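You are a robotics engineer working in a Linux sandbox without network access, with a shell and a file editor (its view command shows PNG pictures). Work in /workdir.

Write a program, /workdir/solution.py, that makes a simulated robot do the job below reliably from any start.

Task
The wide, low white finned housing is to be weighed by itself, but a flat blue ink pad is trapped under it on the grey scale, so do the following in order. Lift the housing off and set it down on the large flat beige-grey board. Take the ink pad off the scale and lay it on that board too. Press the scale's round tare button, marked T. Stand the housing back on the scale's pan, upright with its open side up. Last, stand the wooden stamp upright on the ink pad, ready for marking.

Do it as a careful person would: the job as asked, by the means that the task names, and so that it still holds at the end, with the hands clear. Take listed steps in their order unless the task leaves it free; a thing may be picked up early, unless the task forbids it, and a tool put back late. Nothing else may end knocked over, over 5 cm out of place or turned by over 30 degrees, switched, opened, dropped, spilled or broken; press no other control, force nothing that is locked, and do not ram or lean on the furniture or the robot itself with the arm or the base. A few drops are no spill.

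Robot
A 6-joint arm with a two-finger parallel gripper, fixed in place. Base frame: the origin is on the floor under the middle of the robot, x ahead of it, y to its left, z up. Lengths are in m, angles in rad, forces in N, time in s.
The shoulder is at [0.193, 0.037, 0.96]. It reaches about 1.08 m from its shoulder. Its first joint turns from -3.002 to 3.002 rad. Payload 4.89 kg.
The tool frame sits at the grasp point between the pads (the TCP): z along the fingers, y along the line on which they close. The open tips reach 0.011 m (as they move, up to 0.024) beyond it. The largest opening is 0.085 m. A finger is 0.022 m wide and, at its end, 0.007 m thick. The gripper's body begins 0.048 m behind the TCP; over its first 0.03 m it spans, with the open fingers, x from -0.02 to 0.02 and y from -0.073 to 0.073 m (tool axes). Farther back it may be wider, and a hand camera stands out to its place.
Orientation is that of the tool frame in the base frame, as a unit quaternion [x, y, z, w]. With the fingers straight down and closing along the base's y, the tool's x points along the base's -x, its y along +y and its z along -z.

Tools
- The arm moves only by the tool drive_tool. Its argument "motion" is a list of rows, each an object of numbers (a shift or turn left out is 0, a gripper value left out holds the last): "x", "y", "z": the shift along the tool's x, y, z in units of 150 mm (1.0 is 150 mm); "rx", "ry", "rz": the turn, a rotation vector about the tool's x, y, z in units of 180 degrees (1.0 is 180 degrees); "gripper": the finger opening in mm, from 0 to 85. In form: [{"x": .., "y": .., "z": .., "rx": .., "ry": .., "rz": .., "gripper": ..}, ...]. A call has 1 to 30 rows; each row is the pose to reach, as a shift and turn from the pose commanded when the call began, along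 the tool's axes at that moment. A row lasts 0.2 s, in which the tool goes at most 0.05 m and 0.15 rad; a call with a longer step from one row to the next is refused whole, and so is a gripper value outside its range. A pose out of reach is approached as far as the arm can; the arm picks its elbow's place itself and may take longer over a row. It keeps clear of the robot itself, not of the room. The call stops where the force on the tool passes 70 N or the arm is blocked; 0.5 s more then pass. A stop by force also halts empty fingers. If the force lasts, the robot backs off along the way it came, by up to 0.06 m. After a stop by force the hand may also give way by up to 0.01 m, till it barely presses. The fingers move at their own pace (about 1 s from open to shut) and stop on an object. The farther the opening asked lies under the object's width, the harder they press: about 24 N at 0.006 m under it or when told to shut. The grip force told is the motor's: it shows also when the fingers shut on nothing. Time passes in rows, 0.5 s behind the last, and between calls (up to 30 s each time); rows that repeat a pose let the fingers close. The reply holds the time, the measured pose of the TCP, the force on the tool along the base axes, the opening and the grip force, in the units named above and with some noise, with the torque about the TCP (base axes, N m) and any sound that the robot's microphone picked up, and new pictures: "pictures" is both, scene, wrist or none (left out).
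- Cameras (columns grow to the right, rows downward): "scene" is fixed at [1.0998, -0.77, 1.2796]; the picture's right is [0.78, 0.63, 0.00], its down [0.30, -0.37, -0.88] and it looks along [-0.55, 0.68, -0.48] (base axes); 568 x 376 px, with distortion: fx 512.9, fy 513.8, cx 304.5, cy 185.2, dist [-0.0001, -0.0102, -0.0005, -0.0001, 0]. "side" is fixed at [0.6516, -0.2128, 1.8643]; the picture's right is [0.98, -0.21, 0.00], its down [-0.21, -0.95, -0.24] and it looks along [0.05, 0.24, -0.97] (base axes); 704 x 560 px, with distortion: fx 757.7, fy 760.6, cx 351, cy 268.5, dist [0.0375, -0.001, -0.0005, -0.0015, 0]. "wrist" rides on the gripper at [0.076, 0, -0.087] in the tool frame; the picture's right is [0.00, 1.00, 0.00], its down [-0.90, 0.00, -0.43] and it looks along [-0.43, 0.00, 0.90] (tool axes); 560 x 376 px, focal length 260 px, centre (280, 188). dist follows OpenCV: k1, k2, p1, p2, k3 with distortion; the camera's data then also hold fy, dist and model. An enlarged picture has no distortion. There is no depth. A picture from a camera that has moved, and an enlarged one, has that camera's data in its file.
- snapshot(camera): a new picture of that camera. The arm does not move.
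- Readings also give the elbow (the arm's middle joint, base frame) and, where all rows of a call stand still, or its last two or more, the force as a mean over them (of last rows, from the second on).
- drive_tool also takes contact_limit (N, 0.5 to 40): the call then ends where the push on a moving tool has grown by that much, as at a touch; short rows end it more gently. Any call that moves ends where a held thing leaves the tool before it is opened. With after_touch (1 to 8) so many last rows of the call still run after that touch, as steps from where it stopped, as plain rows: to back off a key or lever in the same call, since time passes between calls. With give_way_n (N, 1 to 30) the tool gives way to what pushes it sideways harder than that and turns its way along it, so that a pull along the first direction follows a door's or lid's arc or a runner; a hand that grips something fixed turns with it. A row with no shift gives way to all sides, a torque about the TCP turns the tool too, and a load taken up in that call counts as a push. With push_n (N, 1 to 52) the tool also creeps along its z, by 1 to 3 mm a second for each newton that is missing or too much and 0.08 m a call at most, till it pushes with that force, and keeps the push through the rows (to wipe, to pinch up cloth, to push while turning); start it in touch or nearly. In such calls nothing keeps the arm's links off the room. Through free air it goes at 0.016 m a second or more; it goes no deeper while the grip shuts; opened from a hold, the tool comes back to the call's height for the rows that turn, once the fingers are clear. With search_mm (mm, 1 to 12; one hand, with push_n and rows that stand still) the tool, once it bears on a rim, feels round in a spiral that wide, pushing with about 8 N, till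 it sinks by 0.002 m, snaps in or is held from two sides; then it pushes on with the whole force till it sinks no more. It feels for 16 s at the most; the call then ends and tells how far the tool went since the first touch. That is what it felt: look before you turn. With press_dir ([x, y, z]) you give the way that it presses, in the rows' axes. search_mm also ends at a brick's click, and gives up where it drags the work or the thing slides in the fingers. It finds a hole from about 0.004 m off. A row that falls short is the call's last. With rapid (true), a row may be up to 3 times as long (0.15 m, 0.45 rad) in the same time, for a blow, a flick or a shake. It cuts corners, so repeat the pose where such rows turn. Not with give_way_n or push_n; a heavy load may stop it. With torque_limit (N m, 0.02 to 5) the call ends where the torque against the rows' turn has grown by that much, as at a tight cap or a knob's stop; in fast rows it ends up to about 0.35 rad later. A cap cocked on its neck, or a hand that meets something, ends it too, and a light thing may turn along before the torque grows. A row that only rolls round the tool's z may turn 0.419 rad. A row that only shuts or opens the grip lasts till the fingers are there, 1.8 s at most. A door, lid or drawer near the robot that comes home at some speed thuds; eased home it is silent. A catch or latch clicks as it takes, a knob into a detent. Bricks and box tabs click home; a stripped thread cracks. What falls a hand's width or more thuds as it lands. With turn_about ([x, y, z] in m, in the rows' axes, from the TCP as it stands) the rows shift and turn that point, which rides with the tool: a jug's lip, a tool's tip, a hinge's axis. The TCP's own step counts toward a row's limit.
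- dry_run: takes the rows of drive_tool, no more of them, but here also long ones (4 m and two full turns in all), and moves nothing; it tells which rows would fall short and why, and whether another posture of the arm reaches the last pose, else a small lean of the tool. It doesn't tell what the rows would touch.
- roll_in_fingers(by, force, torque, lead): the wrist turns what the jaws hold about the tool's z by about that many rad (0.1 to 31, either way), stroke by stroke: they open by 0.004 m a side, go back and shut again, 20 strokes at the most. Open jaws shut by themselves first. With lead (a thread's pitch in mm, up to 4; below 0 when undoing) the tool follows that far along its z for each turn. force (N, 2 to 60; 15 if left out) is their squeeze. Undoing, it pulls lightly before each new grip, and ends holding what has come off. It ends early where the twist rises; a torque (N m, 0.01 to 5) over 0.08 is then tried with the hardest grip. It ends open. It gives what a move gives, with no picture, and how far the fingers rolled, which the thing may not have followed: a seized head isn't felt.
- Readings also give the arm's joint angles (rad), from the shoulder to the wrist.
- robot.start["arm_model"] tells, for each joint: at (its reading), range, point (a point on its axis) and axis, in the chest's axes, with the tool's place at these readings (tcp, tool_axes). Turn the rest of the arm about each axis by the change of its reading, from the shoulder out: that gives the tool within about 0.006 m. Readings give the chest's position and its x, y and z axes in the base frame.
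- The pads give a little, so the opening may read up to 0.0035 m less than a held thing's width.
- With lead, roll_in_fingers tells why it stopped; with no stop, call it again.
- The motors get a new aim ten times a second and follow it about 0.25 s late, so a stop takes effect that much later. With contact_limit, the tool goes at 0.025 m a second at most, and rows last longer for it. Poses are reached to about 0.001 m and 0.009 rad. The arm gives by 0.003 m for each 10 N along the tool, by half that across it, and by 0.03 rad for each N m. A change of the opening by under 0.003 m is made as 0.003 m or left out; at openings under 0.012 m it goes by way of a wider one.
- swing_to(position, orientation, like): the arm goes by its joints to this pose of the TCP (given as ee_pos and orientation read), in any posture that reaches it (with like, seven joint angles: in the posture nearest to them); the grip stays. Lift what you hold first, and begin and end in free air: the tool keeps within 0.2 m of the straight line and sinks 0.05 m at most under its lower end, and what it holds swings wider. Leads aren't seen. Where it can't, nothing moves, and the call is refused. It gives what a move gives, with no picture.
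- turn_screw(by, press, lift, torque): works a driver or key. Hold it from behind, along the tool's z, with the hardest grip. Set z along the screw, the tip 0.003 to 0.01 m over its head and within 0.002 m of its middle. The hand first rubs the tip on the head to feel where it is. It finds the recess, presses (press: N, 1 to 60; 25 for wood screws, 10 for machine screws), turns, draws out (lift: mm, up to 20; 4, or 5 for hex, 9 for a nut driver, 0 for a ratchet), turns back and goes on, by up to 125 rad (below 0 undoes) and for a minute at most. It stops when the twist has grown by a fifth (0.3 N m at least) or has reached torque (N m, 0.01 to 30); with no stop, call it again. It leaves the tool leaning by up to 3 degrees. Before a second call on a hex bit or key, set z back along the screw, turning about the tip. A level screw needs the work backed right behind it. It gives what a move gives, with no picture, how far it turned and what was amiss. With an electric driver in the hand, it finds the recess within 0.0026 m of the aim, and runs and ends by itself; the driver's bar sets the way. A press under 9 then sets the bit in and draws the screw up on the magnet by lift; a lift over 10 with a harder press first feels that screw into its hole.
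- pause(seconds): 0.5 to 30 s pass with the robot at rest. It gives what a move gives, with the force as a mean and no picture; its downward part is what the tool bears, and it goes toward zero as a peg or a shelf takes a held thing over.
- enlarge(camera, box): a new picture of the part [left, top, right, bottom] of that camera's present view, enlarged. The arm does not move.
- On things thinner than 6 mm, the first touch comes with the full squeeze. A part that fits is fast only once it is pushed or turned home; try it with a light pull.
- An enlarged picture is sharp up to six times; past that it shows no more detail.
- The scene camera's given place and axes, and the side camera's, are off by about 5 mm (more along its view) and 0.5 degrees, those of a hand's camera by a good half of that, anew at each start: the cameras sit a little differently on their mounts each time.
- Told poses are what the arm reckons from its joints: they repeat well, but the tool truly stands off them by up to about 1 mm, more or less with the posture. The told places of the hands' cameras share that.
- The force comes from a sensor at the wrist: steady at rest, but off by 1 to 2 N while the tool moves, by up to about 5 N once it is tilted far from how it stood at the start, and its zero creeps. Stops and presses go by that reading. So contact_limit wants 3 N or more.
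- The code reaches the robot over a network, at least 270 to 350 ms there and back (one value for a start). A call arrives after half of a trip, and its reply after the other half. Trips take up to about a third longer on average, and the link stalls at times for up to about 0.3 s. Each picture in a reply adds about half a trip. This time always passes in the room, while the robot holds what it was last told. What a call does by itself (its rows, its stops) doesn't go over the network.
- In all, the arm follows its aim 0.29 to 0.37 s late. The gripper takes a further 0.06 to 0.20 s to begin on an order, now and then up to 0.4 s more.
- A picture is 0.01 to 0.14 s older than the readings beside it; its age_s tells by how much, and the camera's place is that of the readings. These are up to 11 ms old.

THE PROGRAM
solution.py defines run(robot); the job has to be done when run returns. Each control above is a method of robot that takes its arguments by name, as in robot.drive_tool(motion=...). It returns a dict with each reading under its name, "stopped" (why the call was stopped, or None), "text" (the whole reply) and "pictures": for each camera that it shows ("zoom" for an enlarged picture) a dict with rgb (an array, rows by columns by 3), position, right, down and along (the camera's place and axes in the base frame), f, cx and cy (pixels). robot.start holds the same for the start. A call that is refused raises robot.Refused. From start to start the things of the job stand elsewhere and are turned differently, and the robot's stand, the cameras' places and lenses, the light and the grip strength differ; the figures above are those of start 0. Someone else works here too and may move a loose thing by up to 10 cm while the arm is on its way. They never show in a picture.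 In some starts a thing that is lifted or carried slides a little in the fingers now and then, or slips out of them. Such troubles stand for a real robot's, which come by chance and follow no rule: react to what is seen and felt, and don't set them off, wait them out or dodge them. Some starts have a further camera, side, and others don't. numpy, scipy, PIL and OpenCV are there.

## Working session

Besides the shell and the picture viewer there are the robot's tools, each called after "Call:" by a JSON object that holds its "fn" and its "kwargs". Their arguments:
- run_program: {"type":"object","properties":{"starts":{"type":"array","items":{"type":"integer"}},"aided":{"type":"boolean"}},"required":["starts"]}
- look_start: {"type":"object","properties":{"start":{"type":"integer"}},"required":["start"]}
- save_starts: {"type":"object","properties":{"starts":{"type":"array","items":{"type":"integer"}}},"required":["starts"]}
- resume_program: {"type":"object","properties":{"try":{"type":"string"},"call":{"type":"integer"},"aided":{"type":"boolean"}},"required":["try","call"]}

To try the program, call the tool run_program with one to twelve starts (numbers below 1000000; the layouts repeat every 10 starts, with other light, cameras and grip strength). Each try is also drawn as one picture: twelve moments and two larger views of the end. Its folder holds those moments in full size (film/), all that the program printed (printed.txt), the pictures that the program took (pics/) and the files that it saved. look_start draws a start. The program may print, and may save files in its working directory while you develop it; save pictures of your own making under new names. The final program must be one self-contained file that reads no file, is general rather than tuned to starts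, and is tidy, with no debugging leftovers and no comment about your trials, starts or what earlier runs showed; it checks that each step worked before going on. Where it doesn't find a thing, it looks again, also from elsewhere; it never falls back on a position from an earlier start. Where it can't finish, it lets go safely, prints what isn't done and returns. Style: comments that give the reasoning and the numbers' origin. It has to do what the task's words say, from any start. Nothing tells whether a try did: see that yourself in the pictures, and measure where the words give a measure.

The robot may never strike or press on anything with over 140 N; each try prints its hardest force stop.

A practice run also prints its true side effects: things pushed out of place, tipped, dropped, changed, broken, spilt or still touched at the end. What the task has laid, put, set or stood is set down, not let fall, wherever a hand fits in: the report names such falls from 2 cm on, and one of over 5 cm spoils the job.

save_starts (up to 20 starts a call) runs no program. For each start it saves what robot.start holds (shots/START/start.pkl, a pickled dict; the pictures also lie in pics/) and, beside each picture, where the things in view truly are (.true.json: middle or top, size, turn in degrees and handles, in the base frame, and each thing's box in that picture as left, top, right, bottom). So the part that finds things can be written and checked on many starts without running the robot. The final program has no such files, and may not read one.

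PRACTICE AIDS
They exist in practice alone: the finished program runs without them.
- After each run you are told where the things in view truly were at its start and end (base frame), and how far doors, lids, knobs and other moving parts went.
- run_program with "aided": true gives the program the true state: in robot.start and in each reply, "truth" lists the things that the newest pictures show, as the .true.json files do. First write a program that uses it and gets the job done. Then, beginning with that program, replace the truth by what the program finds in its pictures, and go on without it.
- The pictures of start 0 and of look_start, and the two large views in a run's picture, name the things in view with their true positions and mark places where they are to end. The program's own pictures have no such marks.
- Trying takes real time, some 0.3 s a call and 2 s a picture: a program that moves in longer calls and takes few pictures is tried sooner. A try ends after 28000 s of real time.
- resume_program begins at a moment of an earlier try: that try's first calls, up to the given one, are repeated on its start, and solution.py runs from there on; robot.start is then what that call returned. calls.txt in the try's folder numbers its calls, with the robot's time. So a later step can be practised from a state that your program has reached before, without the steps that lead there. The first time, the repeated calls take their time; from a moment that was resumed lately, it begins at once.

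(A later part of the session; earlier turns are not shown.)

View /tmp/ends.png

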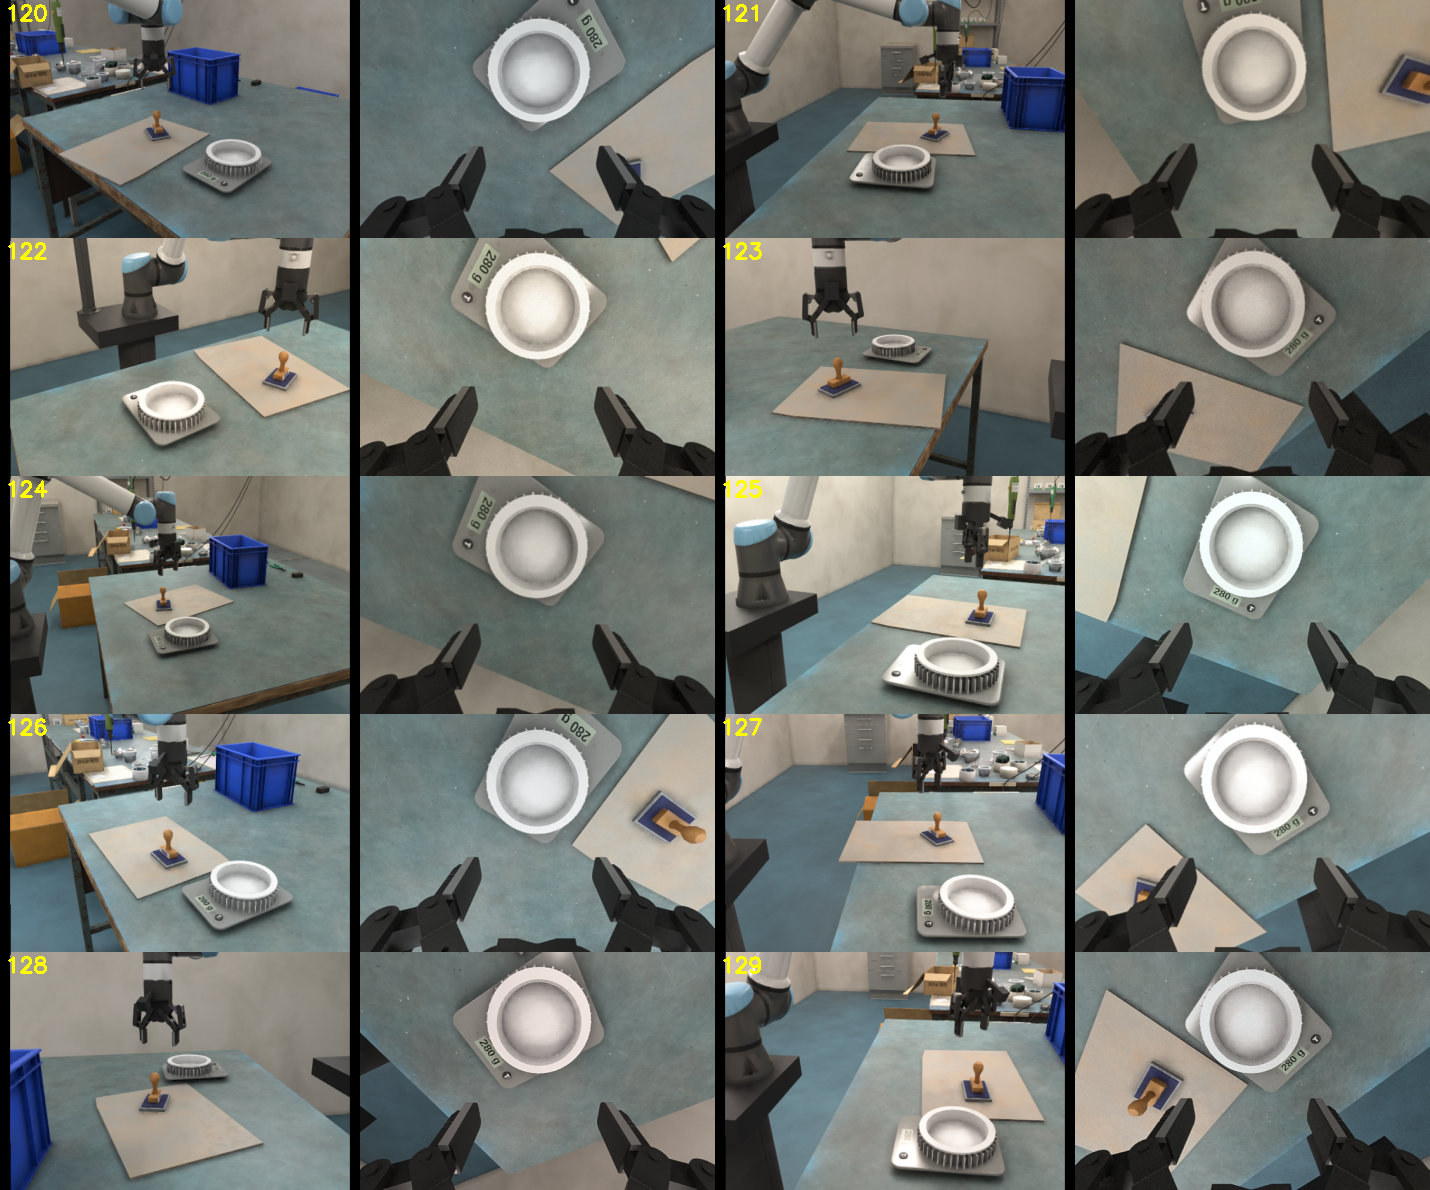

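View /tmp/s124.png

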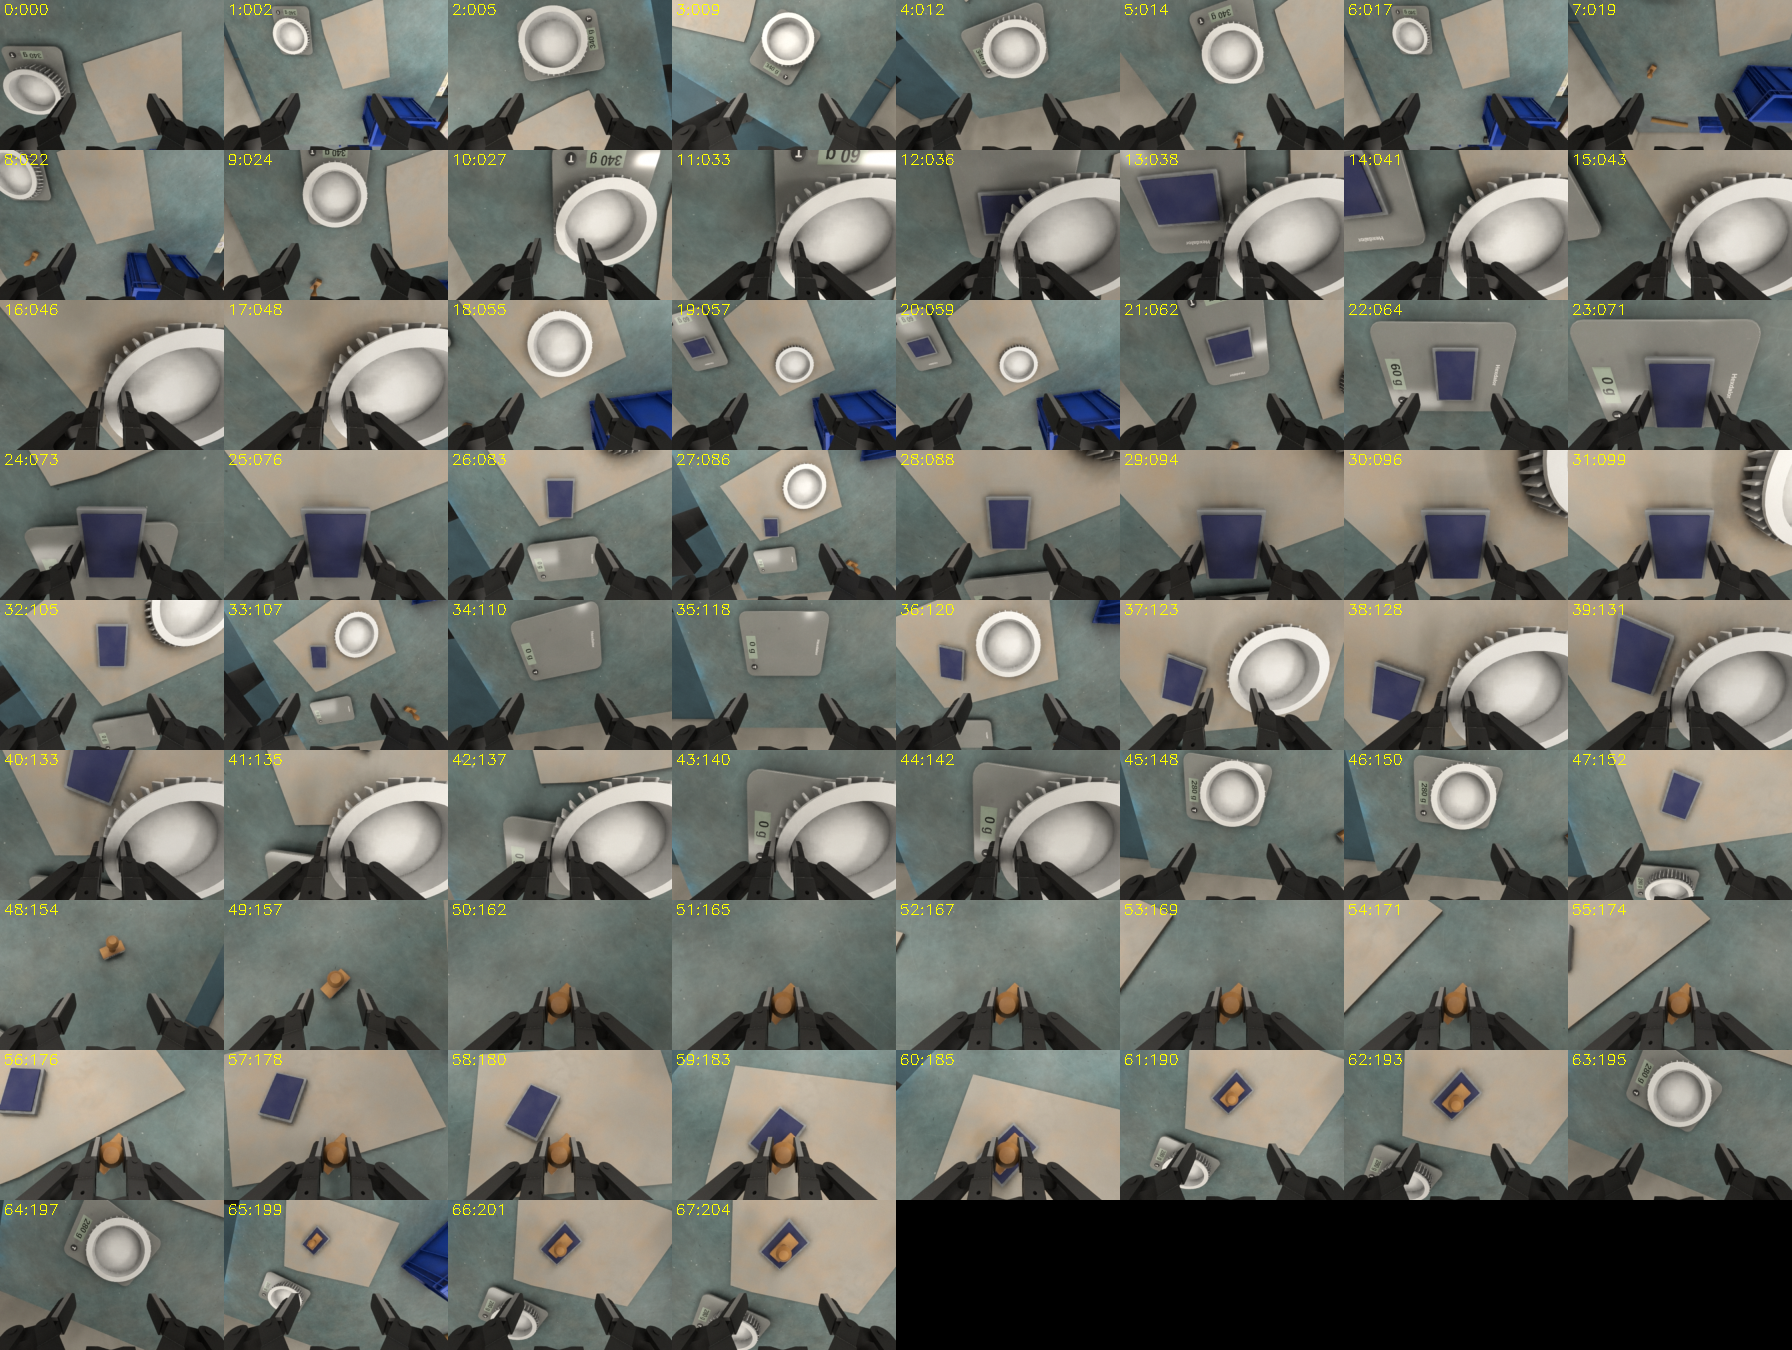

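View /tmp/s125.png

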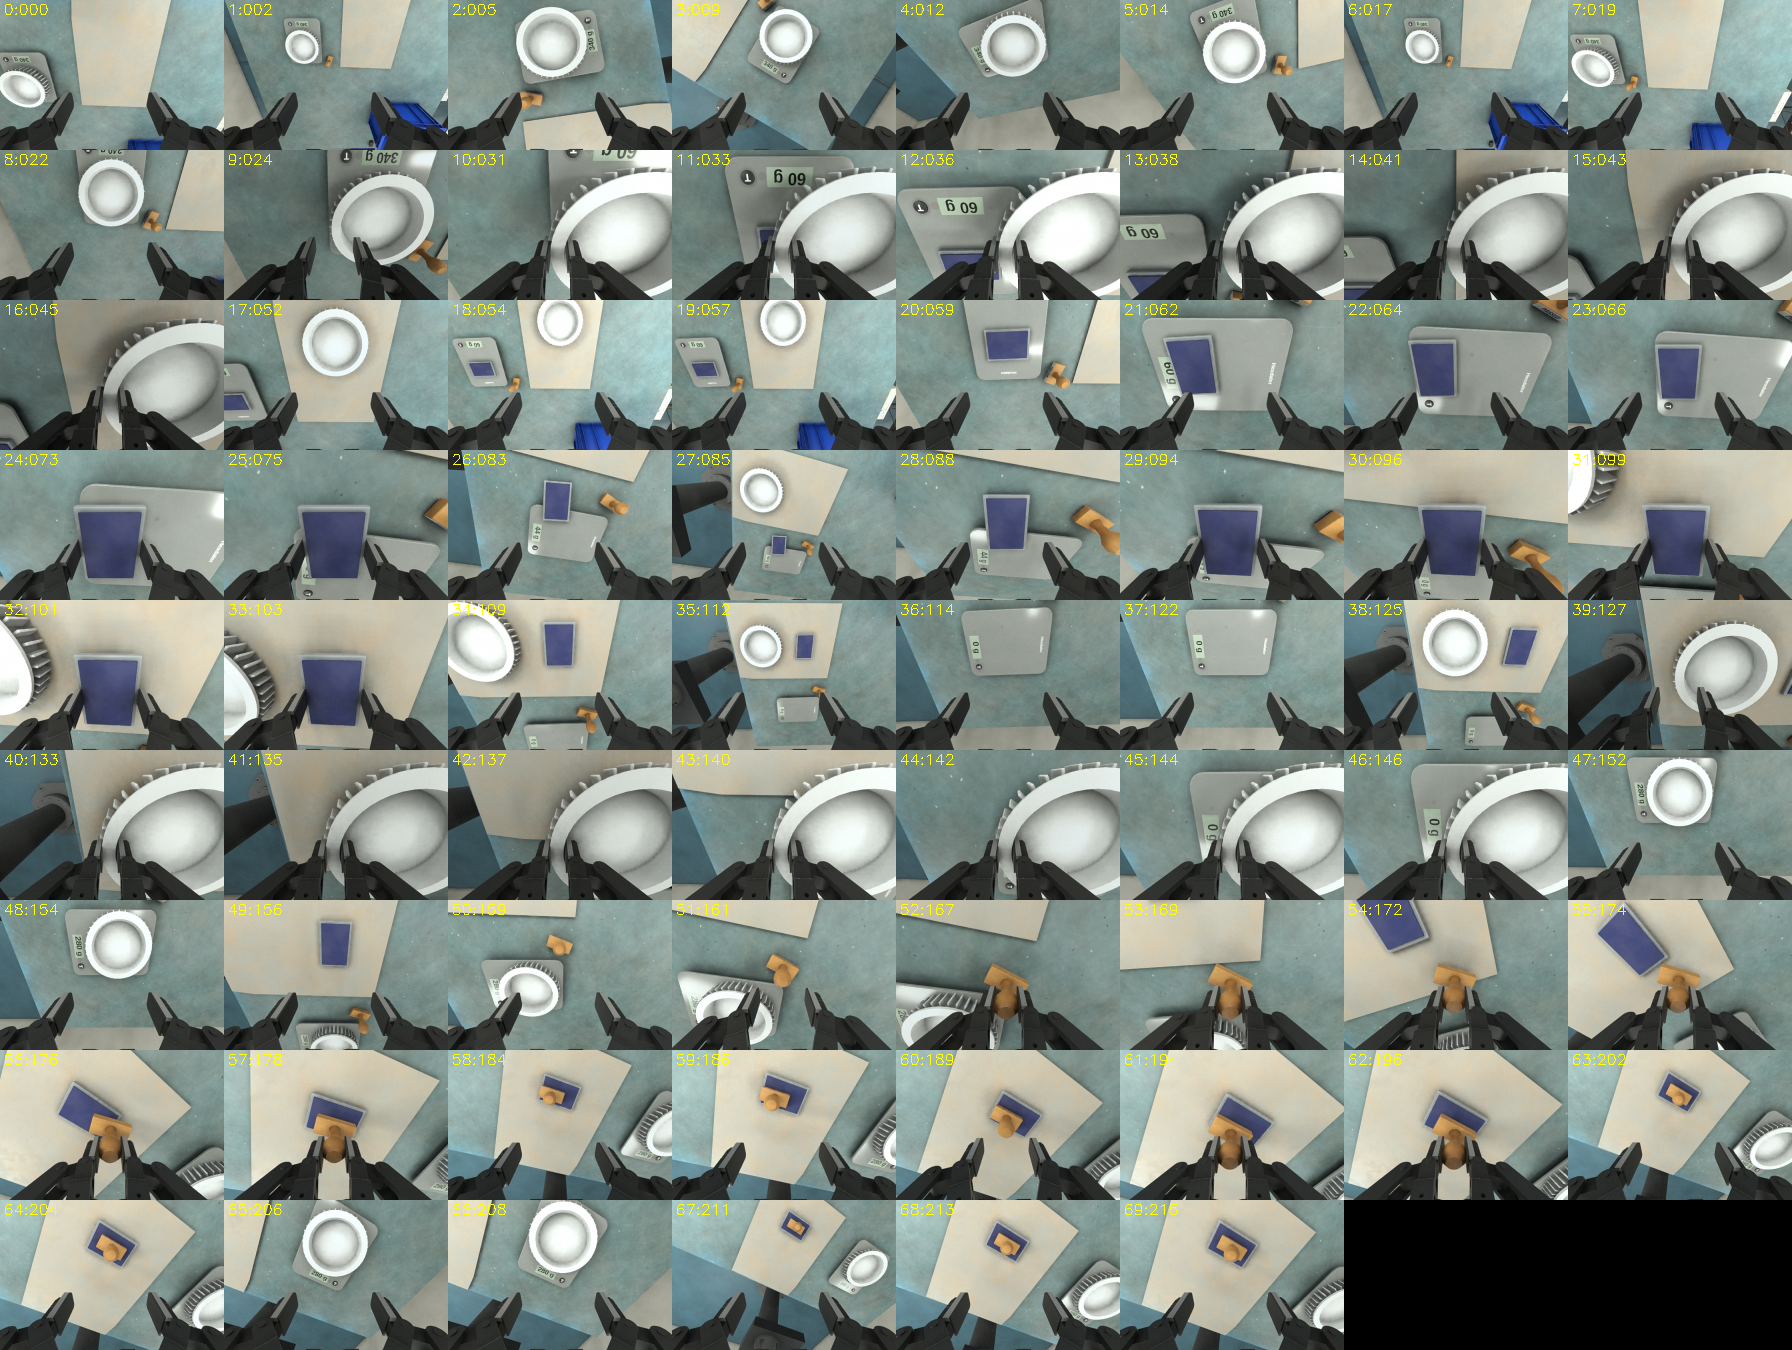

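View /tmp/s123.png

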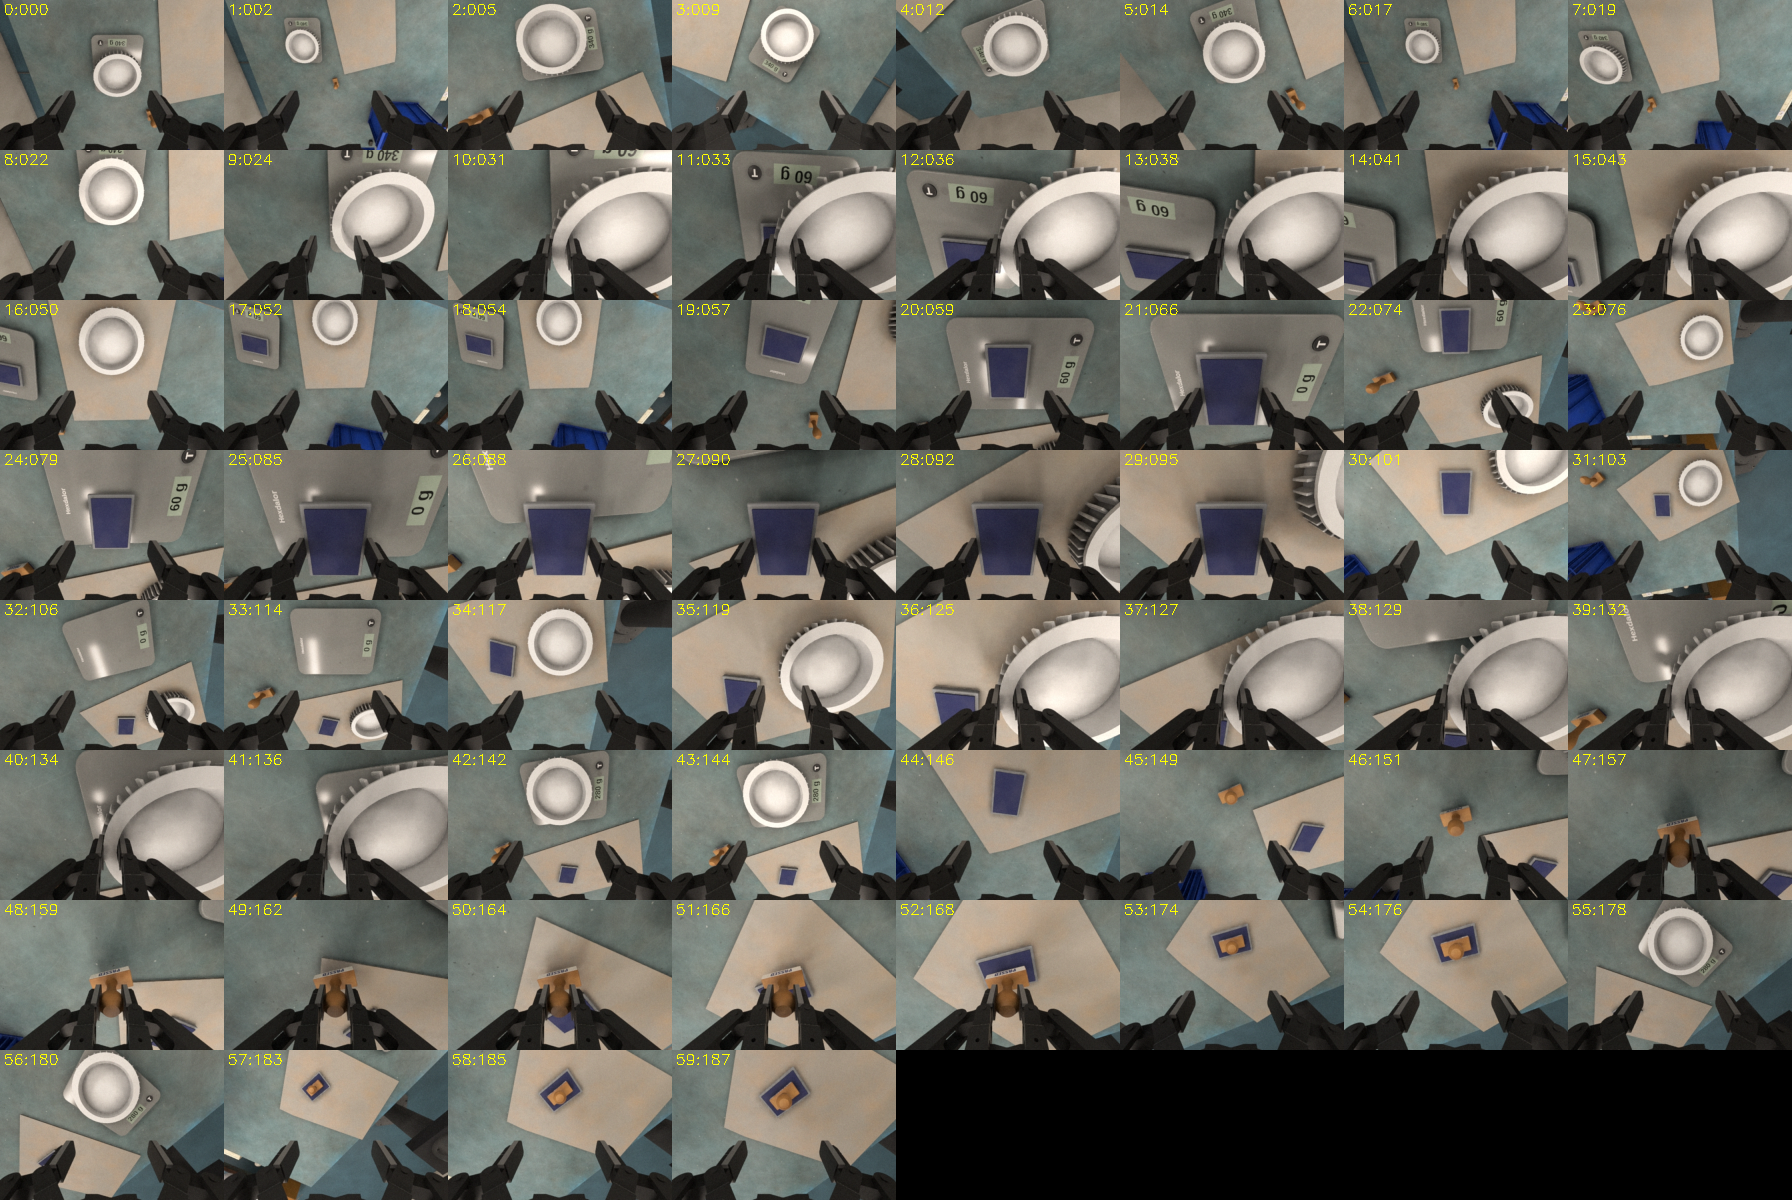

